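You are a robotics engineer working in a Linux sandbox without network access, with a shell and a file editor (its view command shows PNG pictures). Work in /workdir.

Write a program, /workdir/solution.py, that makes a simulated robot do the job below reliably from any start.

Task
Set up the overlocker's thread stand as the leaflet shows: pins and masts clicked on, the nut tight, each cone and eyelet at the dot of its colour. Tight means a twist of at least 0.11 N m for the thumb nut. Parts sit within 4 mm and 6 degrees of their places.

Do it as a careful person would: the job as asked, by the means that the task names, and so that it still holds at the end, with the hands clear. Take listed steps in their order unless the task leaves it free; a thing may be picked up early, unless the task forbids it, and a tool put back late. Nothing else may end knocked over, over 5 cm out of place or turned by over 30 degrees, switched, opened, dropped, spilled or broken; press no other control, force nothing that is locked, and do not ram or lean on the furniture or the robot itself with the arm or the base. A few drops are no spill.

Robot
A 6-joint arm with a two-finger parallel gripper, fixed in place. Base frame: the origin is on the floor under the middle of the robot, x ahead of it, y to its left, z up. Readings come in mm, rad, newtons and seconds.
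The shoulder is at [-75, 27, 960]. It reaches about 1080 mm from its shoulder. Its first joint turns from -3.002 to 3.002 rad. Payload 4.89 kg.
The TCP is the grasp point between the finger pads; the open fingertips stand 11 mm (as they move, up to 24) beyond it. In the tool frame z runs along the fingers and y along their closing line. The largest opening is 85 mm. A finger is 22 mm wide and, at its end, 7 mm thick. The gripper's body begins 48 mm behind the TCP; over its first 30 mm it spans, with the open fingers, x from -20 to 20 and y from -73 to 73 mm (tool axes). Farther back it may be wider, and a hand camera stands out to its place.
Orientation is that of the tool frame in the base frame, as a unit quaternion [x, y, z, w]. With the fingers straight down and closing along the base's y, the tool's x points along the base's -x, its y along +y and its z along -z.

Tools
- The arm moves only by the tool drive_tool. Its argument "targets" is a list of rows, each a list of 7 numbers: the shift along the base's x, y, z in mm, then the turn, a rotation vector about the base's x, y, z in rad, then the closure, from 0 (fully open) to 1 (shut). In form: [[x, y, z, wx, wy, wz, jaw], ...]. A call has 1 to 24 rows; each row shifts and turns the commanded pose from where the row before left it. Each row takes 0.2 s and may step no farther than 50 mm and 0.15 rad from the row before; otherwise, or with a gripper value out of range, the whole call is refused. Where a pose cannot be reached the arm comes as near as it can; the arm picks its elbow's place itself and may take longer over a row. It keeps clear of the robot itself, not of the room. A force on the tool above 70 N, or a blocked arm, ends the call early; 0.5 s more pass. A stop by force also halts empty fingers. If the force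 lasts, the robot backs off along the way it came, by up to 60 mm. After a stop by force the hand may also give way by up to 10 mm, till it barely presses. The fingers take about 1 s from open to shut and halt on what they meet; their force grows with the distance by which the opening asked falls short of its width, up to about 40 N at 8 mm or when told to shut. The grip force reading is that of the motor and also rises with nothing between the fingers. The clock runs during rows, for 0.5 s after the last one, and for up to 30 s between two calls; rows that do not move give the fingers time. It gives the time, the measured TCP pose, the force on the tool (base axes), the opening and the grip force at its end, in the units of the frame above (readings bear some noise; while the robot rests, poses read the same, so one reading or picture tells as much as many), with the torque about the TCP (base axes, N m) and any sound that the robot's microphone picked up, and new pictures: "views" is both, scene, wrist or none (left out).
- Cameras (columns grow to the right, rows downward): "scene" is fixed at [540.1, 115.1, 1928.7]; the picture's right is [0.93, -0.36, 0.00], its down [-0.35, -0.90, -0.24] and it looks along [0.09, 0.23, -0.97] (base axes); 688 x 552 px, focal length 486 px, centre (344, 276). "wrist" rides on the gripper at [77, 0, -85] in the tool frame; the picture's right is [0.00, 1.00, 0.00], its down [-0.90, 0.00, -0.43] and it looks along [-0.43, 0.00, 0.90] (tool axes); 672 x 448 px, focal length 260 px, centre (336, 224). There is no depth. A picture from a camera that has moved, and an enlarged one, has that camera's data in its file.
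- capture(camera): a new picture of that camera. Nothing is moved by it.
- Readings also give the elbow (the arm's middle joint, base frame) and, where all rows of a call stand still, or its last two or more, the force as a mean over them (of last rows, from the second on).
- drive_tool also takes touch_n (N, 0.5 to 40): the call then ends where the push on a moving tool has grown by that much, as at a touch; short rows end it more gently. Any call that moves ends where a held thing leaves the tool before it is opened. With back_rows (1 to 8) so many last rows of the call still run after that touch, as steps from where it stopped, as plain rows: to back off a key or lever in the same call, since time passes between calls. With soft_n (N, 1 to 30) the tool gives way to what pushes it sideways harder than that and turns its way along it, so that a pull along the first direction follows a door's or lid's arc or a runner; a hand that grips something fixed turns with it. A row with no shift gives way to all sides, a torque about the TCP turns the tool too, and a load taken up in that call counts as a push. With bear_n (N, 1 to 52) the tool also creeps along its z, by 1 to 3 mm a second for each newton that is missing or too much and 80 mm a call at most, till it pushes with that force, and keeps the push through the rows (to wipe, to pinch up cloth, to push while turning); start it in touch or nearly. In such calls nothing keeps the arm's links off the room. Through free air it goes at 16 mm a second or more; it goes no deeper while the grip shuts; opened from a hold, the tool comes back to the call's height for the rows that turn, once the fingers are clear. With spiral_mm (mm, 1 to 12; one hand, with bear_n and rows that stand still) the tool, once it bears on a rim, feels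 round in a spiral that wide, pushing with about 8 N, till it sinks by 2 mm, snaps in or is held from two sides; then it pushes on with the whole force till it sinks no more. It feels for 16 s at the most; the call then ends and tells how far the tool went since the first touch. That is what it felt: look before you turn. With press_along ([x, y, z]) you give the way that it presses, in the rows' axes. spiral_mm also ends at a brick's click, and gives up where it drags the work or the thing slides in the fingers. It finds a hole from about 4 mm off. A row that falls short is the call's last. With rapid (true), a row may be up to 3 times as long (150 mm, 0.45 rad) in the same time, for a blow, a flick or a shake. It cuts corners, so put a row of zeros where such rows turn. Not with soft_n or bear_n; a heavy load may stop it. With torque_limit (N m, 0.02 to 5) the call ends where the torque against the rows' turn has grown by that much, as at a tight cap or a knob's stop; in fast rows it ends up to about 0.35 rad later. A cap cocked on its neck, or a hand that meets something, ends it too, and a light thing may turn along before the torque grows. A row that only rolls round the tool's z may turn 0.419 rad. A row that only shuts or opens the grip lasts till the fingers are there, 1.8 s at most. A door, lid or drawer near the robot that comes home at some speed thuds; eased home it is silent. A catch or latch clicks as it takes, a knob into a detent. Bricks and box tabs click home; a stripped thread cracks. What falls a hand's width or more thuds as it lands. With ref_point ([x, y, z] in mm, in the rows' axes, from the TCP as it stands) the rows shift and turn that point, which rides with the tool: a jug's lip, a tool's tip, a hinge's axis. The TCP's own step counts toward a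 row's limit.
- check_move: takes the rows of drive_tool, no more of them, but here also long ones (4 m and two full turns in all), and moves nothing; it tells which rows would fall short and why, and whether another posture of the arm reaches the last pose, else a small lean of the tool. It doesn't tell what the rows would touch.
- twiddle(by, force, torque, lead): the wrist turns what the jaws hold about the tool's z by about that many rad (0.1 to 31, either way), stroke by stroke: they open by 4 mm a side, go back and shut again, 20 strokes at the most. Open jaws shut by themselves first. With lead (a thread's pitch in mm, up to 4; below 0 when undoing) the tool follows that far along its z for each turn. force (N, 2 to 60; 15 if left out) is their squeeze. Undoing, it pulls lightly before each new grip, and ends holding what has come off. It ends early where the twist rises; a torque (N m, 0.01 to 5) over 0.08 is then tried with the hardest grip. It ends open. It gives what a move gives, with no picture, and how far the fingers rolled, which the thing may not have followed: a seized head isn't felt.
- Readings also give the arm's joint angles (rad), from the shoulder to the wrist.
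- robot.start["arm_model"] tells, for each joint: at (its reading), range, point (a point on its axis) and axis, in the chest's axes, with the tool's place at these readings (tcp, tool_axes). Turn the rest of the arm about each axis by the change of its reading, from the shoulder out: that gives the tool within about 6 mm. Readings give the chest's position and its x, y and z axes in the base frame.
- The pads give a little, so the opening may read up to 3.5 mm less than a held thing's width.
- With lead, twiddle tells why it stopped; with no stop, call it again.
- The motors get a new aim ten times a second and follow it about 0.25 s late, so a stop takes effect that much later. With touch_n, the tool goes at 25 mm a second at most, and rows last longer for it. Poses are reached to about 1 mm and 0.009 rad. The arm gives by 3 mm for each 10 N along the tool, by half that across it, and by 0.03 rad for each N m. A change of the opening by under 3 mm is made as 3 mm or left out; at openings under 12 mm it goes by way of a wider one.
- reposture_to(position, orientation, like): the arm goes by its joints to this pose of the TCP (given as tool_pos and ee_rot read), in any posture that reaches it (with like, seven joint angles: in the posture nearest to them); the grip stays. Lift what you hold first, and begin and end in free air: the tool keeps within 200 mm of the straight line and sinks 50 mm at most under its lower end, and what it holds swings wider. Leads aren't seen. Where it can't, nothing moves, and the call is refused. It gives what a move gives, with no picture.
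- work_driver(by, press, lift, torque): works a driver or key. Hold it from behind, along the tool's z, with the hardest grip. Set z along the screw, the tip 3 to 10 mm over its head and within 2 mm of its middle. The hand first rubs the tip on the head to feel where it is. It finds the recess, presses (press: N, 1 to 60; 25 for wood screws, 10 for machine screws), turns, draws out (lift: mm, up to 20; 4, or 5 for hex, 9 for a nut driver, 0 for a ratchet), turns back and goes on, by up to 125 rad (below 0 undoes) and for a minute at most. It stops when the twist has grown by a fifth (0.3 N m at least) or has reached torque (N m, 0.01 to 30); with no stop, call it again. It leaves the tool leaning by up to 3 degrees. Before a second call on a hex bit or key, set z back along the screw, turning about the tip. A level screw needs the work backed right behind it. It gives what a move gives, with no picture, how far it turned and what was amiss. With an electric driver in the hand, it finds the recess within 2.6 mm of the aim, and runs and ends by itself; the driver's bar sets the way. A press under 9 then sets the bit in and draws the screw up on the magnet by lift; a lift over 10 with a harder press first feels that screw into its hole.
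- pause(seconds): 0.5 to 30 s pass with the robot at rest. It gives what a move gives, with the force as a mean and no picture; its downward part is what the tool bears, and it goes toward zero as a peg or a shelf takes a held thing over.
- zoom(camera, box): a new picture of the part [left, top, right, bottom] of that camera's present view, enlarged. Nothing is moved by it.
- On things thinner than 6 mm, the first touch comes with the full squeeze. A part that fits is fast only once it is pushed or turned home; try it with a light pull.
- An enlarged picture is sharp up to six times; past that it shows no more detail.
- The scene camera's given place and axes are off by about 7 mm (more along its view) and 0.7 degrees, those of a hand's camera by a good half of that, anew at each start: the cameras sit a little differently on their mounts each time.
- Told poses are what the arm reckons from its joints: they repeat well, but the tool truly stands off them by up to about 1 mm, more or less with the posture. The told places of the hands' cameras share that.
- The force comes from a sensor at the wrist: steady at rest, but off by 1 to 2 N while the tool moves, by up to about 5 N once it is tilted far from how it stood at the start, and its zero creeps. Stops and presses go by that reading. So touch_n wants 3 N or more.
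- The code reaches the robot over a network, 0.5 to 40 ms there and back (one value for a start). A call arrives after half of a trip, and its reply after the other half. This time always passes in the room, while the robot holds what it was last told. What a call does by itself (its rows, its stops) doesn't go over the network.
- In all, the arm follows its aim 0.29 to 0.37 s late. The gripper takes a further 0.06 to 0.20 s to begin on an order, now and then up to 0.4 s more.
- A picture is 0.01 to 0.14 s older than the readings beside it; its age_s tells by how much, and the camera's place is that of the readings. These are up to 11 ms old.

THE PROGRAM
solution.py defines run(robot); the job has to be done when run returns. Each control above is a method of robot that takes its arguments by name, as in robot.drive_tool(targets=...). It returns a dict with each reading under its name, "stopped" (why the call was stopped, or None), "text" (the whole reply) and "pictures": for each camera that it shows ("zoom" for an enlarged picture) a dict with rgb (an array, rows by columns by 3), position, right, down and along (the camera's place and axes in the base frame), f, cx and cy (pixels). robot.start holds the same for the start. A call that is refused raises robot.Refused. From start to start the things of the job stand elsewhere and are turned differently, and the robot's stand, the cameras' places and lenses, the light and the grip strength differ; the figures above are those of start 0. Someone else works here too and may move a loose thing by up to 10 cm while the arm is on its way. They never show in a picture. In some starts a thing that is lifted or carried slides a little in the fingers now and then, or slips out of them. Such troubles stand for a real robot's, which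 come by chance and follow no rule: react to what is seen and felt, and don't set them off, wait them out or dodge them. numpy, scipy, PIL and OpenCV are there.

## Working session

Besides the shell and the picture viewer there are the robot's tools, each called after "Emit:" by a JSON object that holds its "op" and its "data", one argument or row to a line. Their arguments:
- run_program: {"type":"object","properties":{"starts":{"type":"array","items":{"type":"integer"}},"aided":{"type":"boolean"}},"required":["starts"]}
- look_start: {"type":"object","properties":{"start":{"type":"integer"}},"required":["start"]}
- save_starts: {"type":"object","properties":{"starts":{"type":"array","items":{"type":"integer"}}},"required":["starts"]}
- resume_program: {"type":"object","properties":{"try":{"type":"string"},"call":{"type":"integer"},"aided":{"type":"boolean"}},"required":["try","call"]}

Start 0 reads:
clock: 0.0
tool_pos: [29.4, 540.6, 984.1]
ee_rot: [0.0, 1.0, 0.0, 0.0]
ft_force: [0.0, 0.0, 0.0]
ft_torque: [0.0, 0.0, 0.0]
gripper_width: 85.1
gripper_force: 0.1
joint angles: [1.377, 0.152, 0.0, 1.822, 1.974, 1.571, 1.377]
elbow: [66.1, 64.0, 1380.0]
chest position: [0.0, 0.1, 960.0]
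chest axes: [[1.0, 0.0, 0.0], [0.0, 1.0, 0.0], [0.0, 0.0, 1.0]]
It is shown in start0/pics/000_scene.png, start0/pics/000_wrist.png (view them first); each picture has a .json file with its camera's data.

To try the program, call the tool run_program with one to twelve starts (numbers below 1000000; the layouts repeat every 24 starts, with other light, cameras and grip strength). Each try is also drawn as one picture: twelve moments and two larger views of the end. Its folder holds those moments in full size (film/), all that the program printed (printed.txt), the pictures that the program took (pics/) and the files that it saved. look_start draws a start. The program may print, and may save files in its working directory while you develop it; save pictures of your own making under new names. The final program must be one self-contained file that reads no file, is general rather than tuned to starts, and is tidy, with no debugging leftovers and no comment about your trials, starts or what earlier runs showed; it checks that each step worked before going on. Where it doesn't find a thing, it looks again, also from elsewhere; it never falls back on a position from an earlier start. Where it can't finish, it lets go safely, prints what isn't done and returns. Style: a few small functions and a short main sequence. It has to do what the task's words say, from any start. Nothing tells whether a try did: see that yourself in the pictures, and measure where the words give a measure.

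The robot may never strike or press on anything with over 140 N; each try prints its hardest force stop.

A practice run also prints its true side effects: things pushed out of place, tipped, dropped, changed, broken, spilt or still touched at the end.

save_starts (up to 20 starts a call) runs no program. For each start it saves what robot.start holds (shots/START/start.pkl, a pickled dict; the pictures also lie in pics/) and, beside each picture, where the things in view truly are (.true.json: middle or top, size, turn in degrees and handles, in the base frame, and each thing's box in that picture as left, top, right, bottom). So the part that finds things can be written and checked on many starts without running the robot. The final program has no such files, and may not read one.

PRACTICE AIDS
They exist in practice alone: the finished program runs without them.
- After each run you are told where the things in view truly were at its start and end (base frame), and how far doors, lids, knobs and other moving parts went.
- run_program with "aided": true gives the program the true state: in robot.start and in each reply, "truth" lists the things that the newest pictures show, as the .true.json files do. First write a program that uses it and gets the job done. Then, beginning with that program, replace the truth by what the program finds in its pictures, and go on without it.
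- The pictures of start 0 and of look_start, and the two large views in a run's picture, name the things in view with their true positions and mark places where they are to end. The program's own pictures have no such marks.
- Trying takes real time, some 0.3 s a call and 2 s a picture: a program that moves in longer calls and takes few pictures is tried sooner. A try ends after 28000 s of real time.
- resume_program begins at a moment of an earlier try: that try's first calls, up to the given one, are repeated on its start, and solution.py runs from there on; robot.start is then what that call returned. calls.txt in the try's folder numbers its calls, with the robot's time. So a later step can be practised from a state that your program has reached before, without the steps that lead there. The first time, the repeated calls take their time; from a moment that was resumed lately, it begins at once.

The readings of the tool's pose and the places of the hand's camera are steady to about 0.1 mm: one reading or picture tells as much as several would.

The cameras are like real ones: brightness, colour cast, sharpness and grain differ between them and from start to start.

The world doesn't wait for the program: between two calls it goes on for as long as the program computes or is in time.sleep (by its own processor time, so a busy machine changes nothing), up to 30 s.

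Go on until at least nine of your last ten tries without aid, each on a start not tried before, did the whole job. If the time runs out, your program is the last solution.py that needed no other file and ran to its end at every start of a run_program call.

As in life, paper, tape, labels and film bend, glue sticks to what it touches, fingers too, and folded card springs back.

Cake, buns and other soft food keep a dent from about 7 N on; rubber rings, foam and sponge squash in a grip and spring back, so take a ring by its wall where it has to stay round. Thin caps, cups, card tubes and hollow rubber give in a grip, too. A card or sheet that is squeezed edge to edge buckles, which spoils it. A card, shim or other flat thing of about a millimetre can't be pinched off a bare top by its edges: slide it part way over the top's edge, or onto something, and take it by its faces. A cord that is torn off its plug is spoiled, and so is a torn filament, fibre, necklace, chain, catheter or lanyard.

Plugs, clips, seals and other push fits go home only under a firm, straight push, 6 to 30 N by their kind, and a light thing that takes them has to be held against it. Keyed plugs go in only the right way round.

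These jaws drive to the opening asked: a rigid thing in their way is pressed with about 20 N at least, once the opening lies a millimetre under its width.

```bash
cd /workdir; ls -laR . | head -50; cat start0/pics/*.json; nproc; free -g; python3 -c "import cv2, numpy, scipy; print(cv2.__version__, numpy.__version__, scipy.__version__)"
```

```text
.:
total 16
drwxr-xr-x  4 agent agent 4096 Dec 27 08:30 .
drwxr-xr-x 22 root  root  4096 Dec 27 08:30 ..
drwxr-xr-x  2 agent agent 4096 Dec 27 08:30 pics
drwxr-xr-x  3 agent agent 4096 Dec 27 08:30 start0

./pics:
total 8
drwxr-xr-x 2 agent agent 4096 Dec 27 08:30 .
drwxr-xr-x 4 agent agent 4096 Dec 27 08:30 ..

./start0:
total 12
drwxr-xr-x 3 agent agent 4096 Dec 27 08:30 .
drwxr-xr-x 4 agent agent 4096 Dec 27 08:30 ..
drwxr-xr-x 2 agent agent 4096 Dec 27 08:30 pics

./start0/pics:
total 996
drwxr-xr-x 2 agent agent   4096 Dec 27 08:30 .
drwxr-xr-x 3 agent agent   4096 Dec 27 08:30 ..
-rw-r--r-- 1 agent agent    194 Jan  1  1970 000_scene.json
-rw-r--r-- 1 agent agent 570836 Jan  1  1970 000_scene.png
-rw-r--r-- 1 agent agent    192 Jan  1  1970 000_wrist.json
-rw-r--r-- 1 agent agent 429525 Jan  1  1970 000_wrist.png
{"position": [540.1, 115.1, 1928.7], "right": [0.9318, -0.363, 0.0], "down": [-0.352, -0.9035, -0.2444], "along": [0.0887, 0.2277, -0.9697], "f": 485.8, "cx": 344.0, "cy": 276.0, "age_s": 0.025}{"position": [-47.1, 540.9, 1069.2], "right": [-0.0009, 1.0, -0.0003], "down": [0.903, 0.0009, 0.4298], "along": [0.4298, 0.0001, -0.903], "f": 259.7, "cx": 336.0, "cy": 224.0, "age_s": 0.031}2
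               total        used        free      shared  buff/cache   available
Mem:               3           0           3           0           0           3
Swap:              0           0           0
4.12.0 2.3.5 1.16.1
```

View /workdir/start0/pics/000_scene.png

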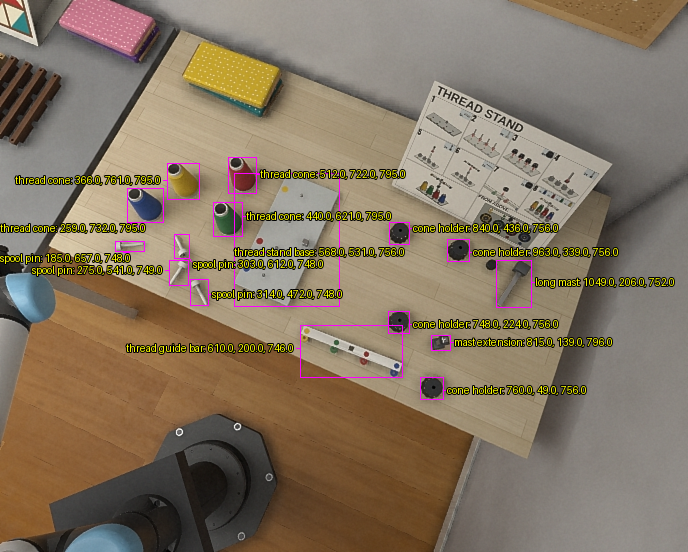

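View /workdir/start0/pics/000_wrist.png

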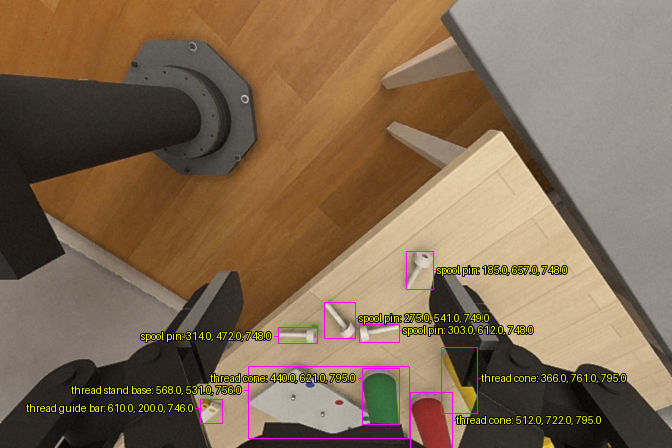

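Emit:
{"op": "save_starts", "data": {
  "starts": [0,1,2,3,4,5,6,7,8,9,10,11]
}}

```text
shots/0: start.pkl, pics/000_scene.true.json, pics/000_wrist.true.json
shots/1: start.pkl, pics/000_scene.true.json, pics/000_wrist.true.json
shots/2: start.pkl, pics/000_scene.true.json, pics/000_wrist.true.json
shots/3: start.pkl, pics/000_scene.true.json, pics/000_wrist.true.json
shots/4: start.pkl, pics/000_scene.true.json, pics/000_wrist.true.json
shots/5: start.pkl, pics/000_scene.true.json, pics/000_wrist.true.json
shots/6: start.pkl, pics/000_scene.true.json, pics/000_wrist.true.json
shots/7: start.pkl, pics/000_scene.true.json, pics/000_wrist.true.json
shots/8: start.pkl, pics/000_scene.true.json, pics/000_wrist.true.json
shots/9: start.pkl, pics/000_scene.true.json, pics/000_wrist.true.json
shots/10: start.pkl, pics/000_scene.true.json, pics/000_wrist.true.json
shots/11: start.pkl, pics/000_scene.true.json, pics/000_wrist.true.json
```

```bash
cd /workdir; cat > solution.py <<'EOF'
import numpy as np, cv2, pprint
def run(robot):
    s = robot.start
    pprint.pprint({k:v for k,v in s.items() if k!='pictures'})
    print([m for m in dir(robot) if not m.startswith('_')])
    for b in ([390,70,620,255],[400,85,515,177],[490,110,605,202],[390,140,505,232],[480,165,595,257],[220,165,350,315],[110,145,280,310],[380,210,540,340],[295,300,460,405]):
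        r = robot.zoom(camera='scene', box=b)
    pprint.pprint({k:v for k,v in r.items() if k!='pictures'})
    print({k:(v.shape if k=='rgb' else v) for k,v in r['pictures']['zoom'].items()})
EOF
```

```text
(no output)
```

Emit:
{"op": "run_program", "data": {
  "starts": [0],
  "aided": true
}}

```text
start 0: the program ran to its end; ended at 0 s after 9 calls; force stops 0; side effects: none; picture: runs/002_start0/film.png
truly, at the start (base frame, mm): thread stand base middle [568.0, 531.0, 756.0], turned -134.0 degrees; cone holder middle [748.0, 224.0, 756.0], turned 35.0 degrees; thread cone middle [366.0, 761.0, 795.0], turned 20.0 degrees; cone holder middle [963.0, 339.0, 756.0], turned 159.0 degrees; thread cone middle [440.0, 621.0, 795.0], turned 67.0 degrees; cone holder middle [760.0, 49.0, 756.0], turned 125.0 degrees; thread cone middle [512.0, 722.0, 795.0], turned -62.0 degrees; cone holder middle [840.0, 436.0, 756.0], turned -170.0 degrees; thread cone middle [259.0, 732.0, 795.0], turned 147.0 degrees; thread guide bar middle [610.0, 200.0, 746.0], turned -42.0 degrees; long mast middle [1049.0, 206.0, 752.0], turned -146.0 degrees; mast extension middle [815.0, 139.0, 796.0], turned -14.0 degrees; spool pin middle [185.0, 657.0, 748.0], turned -75.0 degrees; spool pin middle [303.0, 612.0, 748.0], turned 159.0 degrees; spool pin middle [275.0, 541.0, 749.0], turned -144.0 degrees; spool pin middle [314.0, 472.0, 748.0], turned -144.0 degrees
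truly, at the end (base frame, mm): thread stand base middle [568.0, 531.0, 756.0], turned -134.0 degrees; cone holder middle [748.0, 224.0, 756.0], turned 35.0 degrees; thread cone middle [366.0, 761.0, 795.0], turned 20.0 degrees; cone holder middle [963.0, 339.0, 756.0], turned 159.0 degrees; thread cone middle [440.0, 621.0, 795.0], turned 67.0 degrees; cone holder middle [760.0, 49.0, 756.0], turned 125.0 degrees; thread cone middle [512.0, 722.0, 795.0], turned -62.0 degrees; cone holder middle [840.0, 436.0, 756.0], turned -170.0 degrees; thread cone middle [259.0, 732.0, 795.0], turned 147.0 degrees; thread guide bar middle [610.0, 200.0, 746.0], turned -42.0 degrees; long mast middle [1049.0, 206.0, 752.0], turned -146.0 degrees; mast extension middle [815.0, 139.0, 796.0], turned -14.0 degrees; spool pin middle [185.0, 657.0, 748.0], turned -75.0 degrees; spool pin middle [303.0, 612.0, 748.0], turned 159.0 degrees; spool pin middle [275.0, 541.0, 749.0], turned -144.0 degrees; spool pin middle [314.0, 472.0, 748.0], turned -144.0 degrees
e': 'cone holder',
            'size': [52.0, 52.0, 32.0],
            'tilt': 0,
            'yaw': 125.0},
           {'centre': [512.0, 722.0, 795.0],
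            'foot_top_z': [740.0, 850.0],
            'name': 'thread cone',
            'size': [64.0, 64.0, 110.0],
            'tilt': 0,
            'yaw': -62.0},
           {'centre': [840.0, 436.0, 756.0],
            'foot_top_z': [740.0, 772.0],
            'name': 'cone holder',
            'size': [52.0, 52.0, 32.0],
            'tilt': 0,
            'yaw': -170.0},
           {'centre': [259.0, 732.0, 795.0],
            'foot_top_z': [740.0, 850.0],
            'name': 'thread cone',
            'size': [64.0, 64.0, 110.0],
            'tilt': 0,
            'yaw': 147.0},
           {'centre': [610.0, 200.0, 746.0],
            'foot_top_z': [740.0, 752.0],
            'name': 'thread guide bar',
            'size': [256.0, 36.0, 12.0],
            'tilt': 0,
            'yaw': -42.0},
           {'centre': [1049.0, 206.0, 752.0],
            'foot_top_z': [730.0, 774.0],
            'name': 'long mast',
            'size': [32.0, 32.0, 125.0],
            'tilt': 96,
            'yaw': -146.0},
           {'centre': [815.0, 139.0, 796.0],
            'foot_top_z': [740.0, 852.0],
            'name': 'mast extension',
            'size': [26.0, 26.0, 112.0],
            'tilt': 0,
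            'yaw': -14.0},
           {'centre': [185.0, 657.0, 748.0],
            'foot_top_z': [729.0, 768.0],
            'name': 'spool pin',
            'size': [24.0, 24.0, 66.0],
            'tilt': 98,
            'yaw': -75.0},
           {'centre': [303.0, 612.0, 748.0],
            'foot_top_z': [729.0, 768.0],
            'name': 'spool pin',
            'size': [24.0, 24.0, 66.0],
            'tilt': 98,
            'yaw': 159.0},
           {'centre': [275.0, 541.0, 749.0],
            'foot_top_z': [732.0, 766.0],
            'name': 'spool pin',
            'size': [24.0, 24.0, 66.0],
            'tilt': 99,
            'yaw': -144.0},
           {'centre': [314.0, 472.0, 748.0],
            'foot_top_z': [729.0, 768.0],
            'name': 'spool pin',
            'size': [24.0, 24.0, 66.0],
            'tilt': 98,
            'yaw': -144.0}]}
{'position': array([ 540.1,  115.1, 1928.7]), 'right': array([ 0.9318, -0.363 ,  0.    ]), 'down': array([-0.352 , -0.9035, -0.2444]), 'along': array([ 0.0887,  0.2277, -0.9697]), 'f': 2025.8, 'cx': 204.3, 'cy': -43.0, 'age_s': 0.045, 'rgb': (552, 688, 3)}
```

```bash
cd /workdir; ls -R runs; head -120 runs/002_start0/printed.txt; cat runs/002_start0/calls.txt; cat shots/0/pics/000_scene.true.json
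```

```text
runs:
002_start0

runs/002_start0:
calls.txt
film
film.png
pics
printed.txt
solution.py

runs/002_start0/film:
00_0s.png
01_0s.png
02_0s.png
03_0s.png
04_0s.png
05_0s.png
06_0s.png
07_0s.png
08_0s.png
09_0s.png
10_0s.png
11_0s.png

runs/002_start0/pics:
000_scene.json
000_scene.png
000_wrist.json
000_wrist.png
001_zoom.json
001_zoom.png
002_zoom.json
002_zoom.png
003_zoom.json
003_zoom.png
004_zoom.json
004_zoom.png
005_zoom.json
005_zoom.png
006_zoom.json
006_zoom.png
007_zoom.json
007_zoom.png
008_zoom.json
008_zoom.png
009_zoom.json
009_zoom.png
{'arm_model': {'at': [1.37724, 0.15202, 0.0, 1.82195, 1.97344, 1.5708, 1.37741],
               'axis': [[0.0, 0.0, 1.0],
                        [-0.9813, 0.1924, 0.0],
                        [0.0, 0.0, 0.0],
                        [-0.9813, 0.1924, 0.0],
                        [0.9813, -0.1924, 0.0],
                        [-0.1924, -0.9813, 0.0005],
                        [-0.0001, -0.0005, -1.0]],
               'point': [[60.0, 0.0, 0.0],
                         [-75.4, 26.6, 0.0],
                         [-75.4, 26.6, 0.0],
                         [65.5, 64.5, 420.1],
                         [134.9, 418.3, 266.3],
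                         [10.3, 442.8, 266.3],
                         [29.5, 540.9, 166.3]],
               'range': [[-2.96706, 2.96706],
                         [-1.65806, 1.95477],
                         [0.0, 0.0],
                         [0.03491, 2.86234],
                         [-1.15192, 4.76475],
                         [-2.96706, 2.96706],
                         [-3.05433, 3.05433]],
               'slides': [False, False, False, False, False, False, False],
               'tcp': [29.5, 540.8, 24.2],
               'tool_axes': [[-1.0, 0.0001, 0.0001],
                             [0.0001, 1.0, -0.0005],
                             [-0.0001, -0.0005, -1.0]]},
 'chest axes': [[1.0, 0.0, 0.0], [0.0, 1.0, 0.0], [0.0, 0.0, 1.0]],
 'chest position': [0.0, 0.1, 960.0],
 'clock': 0.0,
 'ee_rot': [0.0, 1.0, 0.0, 0.0],
 'elbow': [66.1, 64.0, 1380.0],
 'ft_force': [0.0, 0.0, 0.0],
 'ft_torque': [0.0, 0.0, 0.0],
 'gripper_force': 0.1,
 'gripper_width': 85.1,
 'joint angles': [1.377, 0.152, 0.0, 1.822, 1.974, 1.571, 1.377],
 'stopped': None,
 'text': 'clock: 0.0\n'
         'tool_pos: [29.4, 540.6, 984.1]\n'
         'ee_rot: [0.0, 1.0, 0.0, 0.0]\n'
         'ft_force: [0.0, 0.0, 0.0]\n'
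         'ft_torque: [0.0, 0.0, 0.0]\n'
         'gripper_width: 85.1\n'
         'gripper_force: 0.1\n'
         'joint angles: [1.377, 0.152, 0.0, 1.822, 1.974, 1.571, 1.377]\n'
         'elbow: [66.1, 64.0, 1380.0]\n'
         'chest position: [0.0, 0.1, 960.0]\n'
         'chest axes: [[1.0, 0.0, 0.0], [0.0, 1.0, 0.0], [0.0, 0.0, 1.0]]',
 'tool_pos': [29.4, 540.6, 984.1],
 'truth': [{'centre': [568.0, 531.0, 756.0],
            'foot_top_z': [740.0, 773.0],
            'name': 'thread stand base',
            'size': [330.0, 150.0, 33.0],
            'tilt': 0,
            'yaw': -134.0},
           {'centre': [748.0, 224.0, 756.0],
            'foot_top_z': [740.0, 772.0],
            'name': 'cone holder',
            'size': [52.0, 52.0, 32.0],
            'tilt': 0,
            'yaw': 35.0},
           {'centre': [366.0, 761.0, 795.0],
            'foot_top_z': [740.0, 850.0],
            'name': 'thread cone',
            'size': [64.0, 64.0, 110.0],
            'tilt': 0,
            'yaw': 20.0},
           {'centre': [963.0, 339.0, 756.0],
            'foot_top_z': [740.0, 772.0],
            'name': 'cone holder',
            'size': [52.0, 52.0, 32.0],
            'tilt': 0,
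            'yaw': 159.0},
           {'centre': [440.0, 621.0, 795.0],
            'foot_top_z': [740.0, 850.0],
            'name': 'thread cone',
            'size': [64.0, 64.0, 110.0],
            'tilt': 0,
            'yaw': 67.0},
           {'centre': [760.0, 49.0, 756.0],
            'foot_top_z': [740.0, 772.0],
            'name': 'cone holder',
            'size': [52.0, 52.0, 32.0],
            'tilt': 0,
            'yaw': 125.0},
           {'centre': [512.0, 722.0, 795.0],
            'foot_top_z': [740.0, 850.0],
            'name': 'thread cone',
            'size': [64.0, 64.0, 110.0],
            'tilt': 0,
            'yaw': -62.0},
           {'centre': [840.0, 436.0, 756.0],
            'foot_top_z': [740.0, 772.0],
            'name': 'cone holder',
            'size': [52.0, 52.0, 32.0],
            'tilt': 0,
            'yaw': -170.0},
           {'centre': [259.0, 732.0, 795.0],
            'foot_top_z': [740.0, 850.0],
            'name': 'thread cone',
            'size': [64.0, 64.0, 110.0],
            'tilt': 0,
            'yaw': 147.0},
           {'centre': [610.0, 200.0, 746.0],
            'foot_top_z': [740.0, 752.0],
            'name': 'thread guide bar',
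            'size': [256.0, 36.0, 12.0],
            'tilt': 0,
            'yaw': -42.0},
           {'centre': [1049.0, 206.0, 752.0],
            'foot_top_z': [730.0, 774.0],
            'name': 'long mast',
            'size': [32.0, 32.0, 125.0],
            'tilt': 96,
            'yaw': -146.0},
           {'centre': [815.0, 139.0, 796.0],
            'foot_top_z': [740.0, 852.0],
            'name': 'mast extension',
            'size': [26.0, 26.0, 112.0],
1 0.0 s zoom
2 0.1 s zoom
3 0.1 s zoom
4 0.1 s zoom
5 0.1 s zoom
6 0.1 s zoom
7 0.2 s zoom
8 0.2 s zoom
9 0.2 s zoom
{"time_s": 0.0, "things": [{"name": "thread stand base", "centre": [568.0, 531.0, 756.0], "size": [330.0, 150.0, 33.0], "yaw": -134.0, "tilt": 0, "foot_top_z": [740.0, 773.0], "box": [234, 173, 339, 306]}, {"name": "cone holder", "centre": [748.0, 224.0, 756.0], "size": [52.0, 52.0, 32.0], "yaw": 35.0, "tilt": 0, "foot_top_z": [740.0, 772.0], "box": [388, 311, 409, 333]}, {"name": "thread cone", "centre": [366.0, 761.0, 795.0], "size": [64.0, 64.0, 110.0], "yaw": 20.0, "tilt": 0, "foot_top_z": [740.0, 850.0], "box": [167, 163, 199, 199]}, {"name": "cone holder", "centre": [963.0, 339.0, 756.0], "size": [52.0, 52.0, 32.0], "yaw": 159.0, "tilt": 0, "foot_top_z": [740.0, 772.0], "box": [447, 239, 469, 261]}, {"name": "thread cone", "centre": [440.0, 621.0, 795.0], "size": [64.0, 64.0, 110.0], "yaw": 67.0, "tilt": 0, "foot_top_z": [740.0, 850.0], "box": [213, 202, 242, 236]}, {"name": "cone holder", "centre": [760.0, 49.0, 756.0], "size": [52.0, 52.0, 32.0], "yaw": 125.0, "tilt": 0, "foot_top_z": [740.0, 772.0], "box": [420, 377, 443, 399]}, {"name": "thread cone", "centre": [512.0, 722.0, 795.0], "size": [64.0, 64.0, 110.0], "yaw": -62.0, "tilt": 0, "foot_top_z": [740.0, 850.0], "box": [228, 157,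 256, 193]}, {"name": "cone holder", "centre": [840.0, 436.0, 756.0], "size": [52.0, 52.0, 32.0], "yaw": -170.0, "tilt": 0, "foot_top_z": [740.0, 772.0], "box": [389, 222, 409, 244]}, {"name": "thread cone", "centre": [259.0, 732.0, 795.0], "size": [64.0, 64.0, 110.0], "yaw": 147.0, "tilt": 0, "foot_top_z": [740.0, 850.0], "box": [127, 188, 163, 222]}, {"name": "thread guide bar", "centre": [610.0, 200.0, 746.0], "size": [256.0, 36.0, 12.0], "yaw": -42.0, "tilt": 0, "foot_top_z": [740.0, 752.0], "box": [300, 325, 402, 377]}, {"name": "long mast", "centre": [1049.0, 206.0, 752.0], "size": [32.0, 32.0, 125.0], "yaw": -146.0, "tilt": 96, "foot_top_z": [730.0, 774.0], "box": [496, 260, 531, 307]}, {"name": "mast extension", "centre": [815.0, 139.0, 796.0], "size": [26.0, 26.0, 112.0], "yaw": -14.0, "tilt": 0, "foot_top_z": [740.0, 852.0], "box": [431, 335, 450, 350]}, {"name": "spool pin", "centre": [185.0, 657.0, 748.0], "size": [24.0, 24.0, 66.0], "yaw": -75.0, "tilt": 98, "foot_top_z": [729.0, 768.0], "box": [115, 241, 144, 251]}, {"name": "spool pin", "centre": [303.0, 612.0, 748.0], "size": [24.0, 24.0, 66.0], "yaw": 159.0, "tilt": 98, "foot_top_z": [729.0, 768.0], "box": [174, 234, 189, 258]}, {"name": "spool pin", "centre": [275.0, 541.0, 749.0], "size": [24.0, 24.0, 66.0], "yaw": -144.0, "tilt": 99, "foot_top_z": [732.0, 766.0], "box": [169, 260, 188, 285]}, {"name": "spool pin", "centre": [314.0, 472.0, 748.0], "size": [24.0, 24.0, 66.0], "yaw": -144.0, "tilt": 98, "foot_top_z": [729.0, 768.0], "box": [190, 279, 208, 305]}]}
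```

View /workdir/runs/002_start0/pics/001_zoom.png

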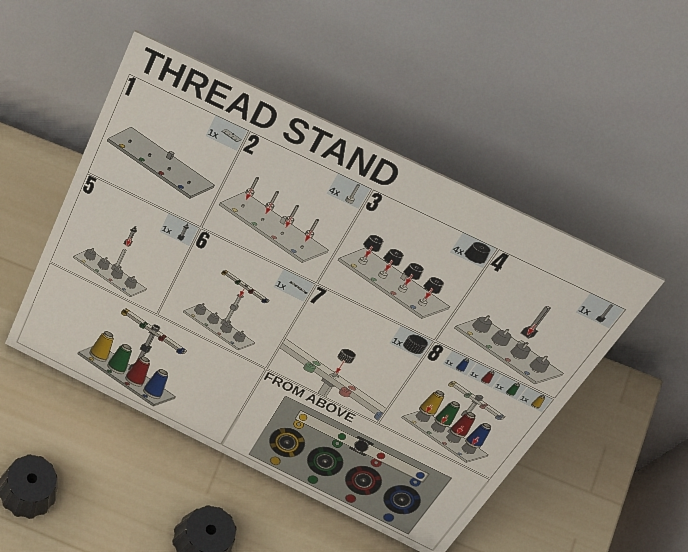

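View /workdir/runs/002_start0/pics/006_zoom.png

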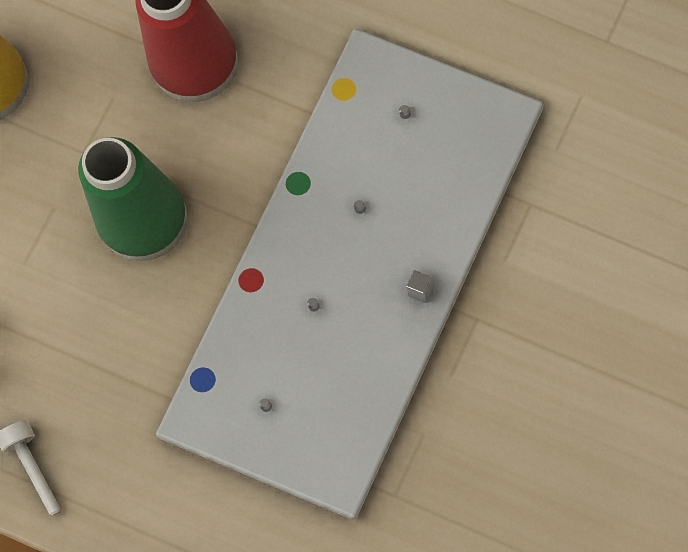

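View /workdir/runs/002_start0/pics/007_zoom.png

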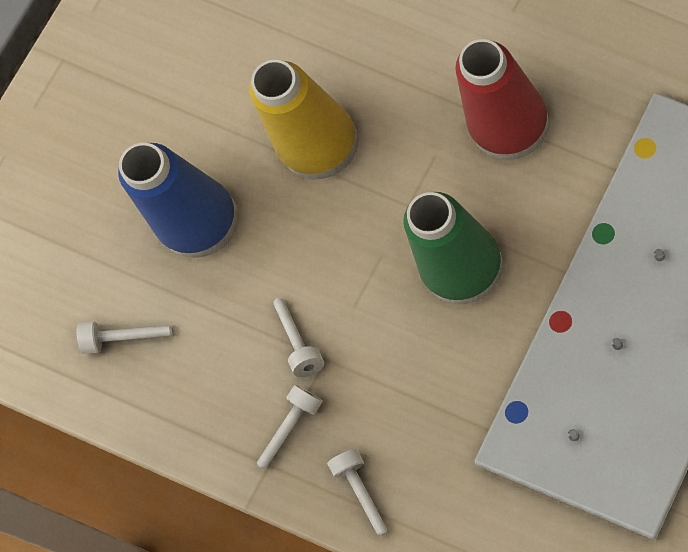

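View /workdir/runs/002_start0/pics/008_zoom.png

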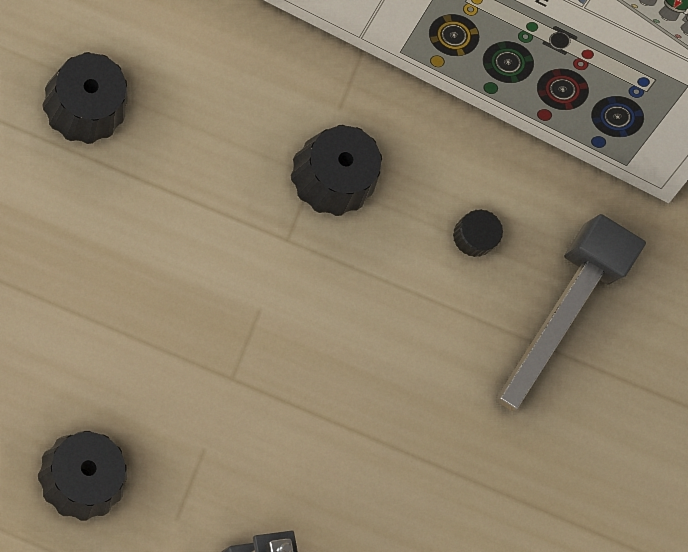

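View /workdir/runs/002_start0/pics/009_zoom.png

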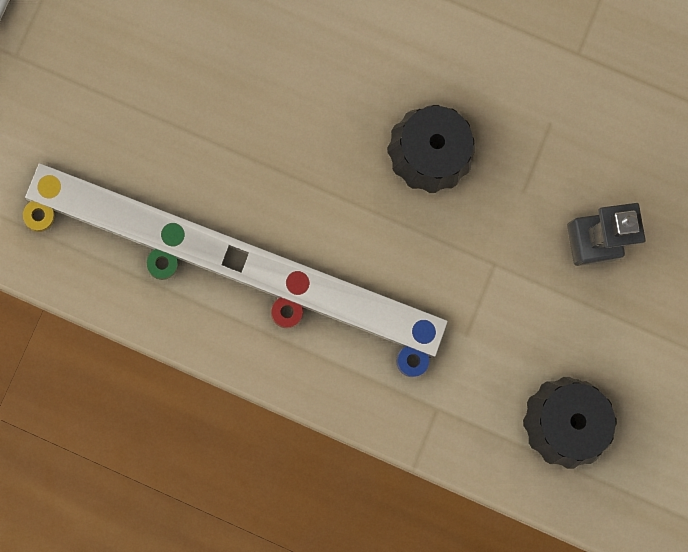

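```bash
cd /workdir; python3 -c "
import cv2, numpy as np
ims=[cv2.imread(f'runs/002_start0/pics/00{i}_zoom.png') for i in (2,3,4,5)]
cv2.imwrite('pics/leaf.png', np.vstack([np.hstack(ims[:2]),np.hstack(ims[2:])]))
for k in range(2):
    ims=[cv2.imread(f'shots/{i}/pics/000_scene.png') for i in range(6*k,6*k+6)]
    print([i.shape for i in ims])
    ims=[cv2.resize(i,(688,552)) for i in ims]
    cv2.imwrite(f'pics/sc{k}.png', np.vstack([np.hstack(ims[:3]),np.hstack(ims[3:])]))
"
```

```text
[(552, 688, 3), (552, 688, 3), (552, 688, 3), (552, 688, 3), (552, 688, 3), (552, 688, 3)]
[(552, 688, 3), (552, 688, 3), (552, 688, 3), (552, 688, 3), (552, 688, 3), (552, 688, 3)]
```

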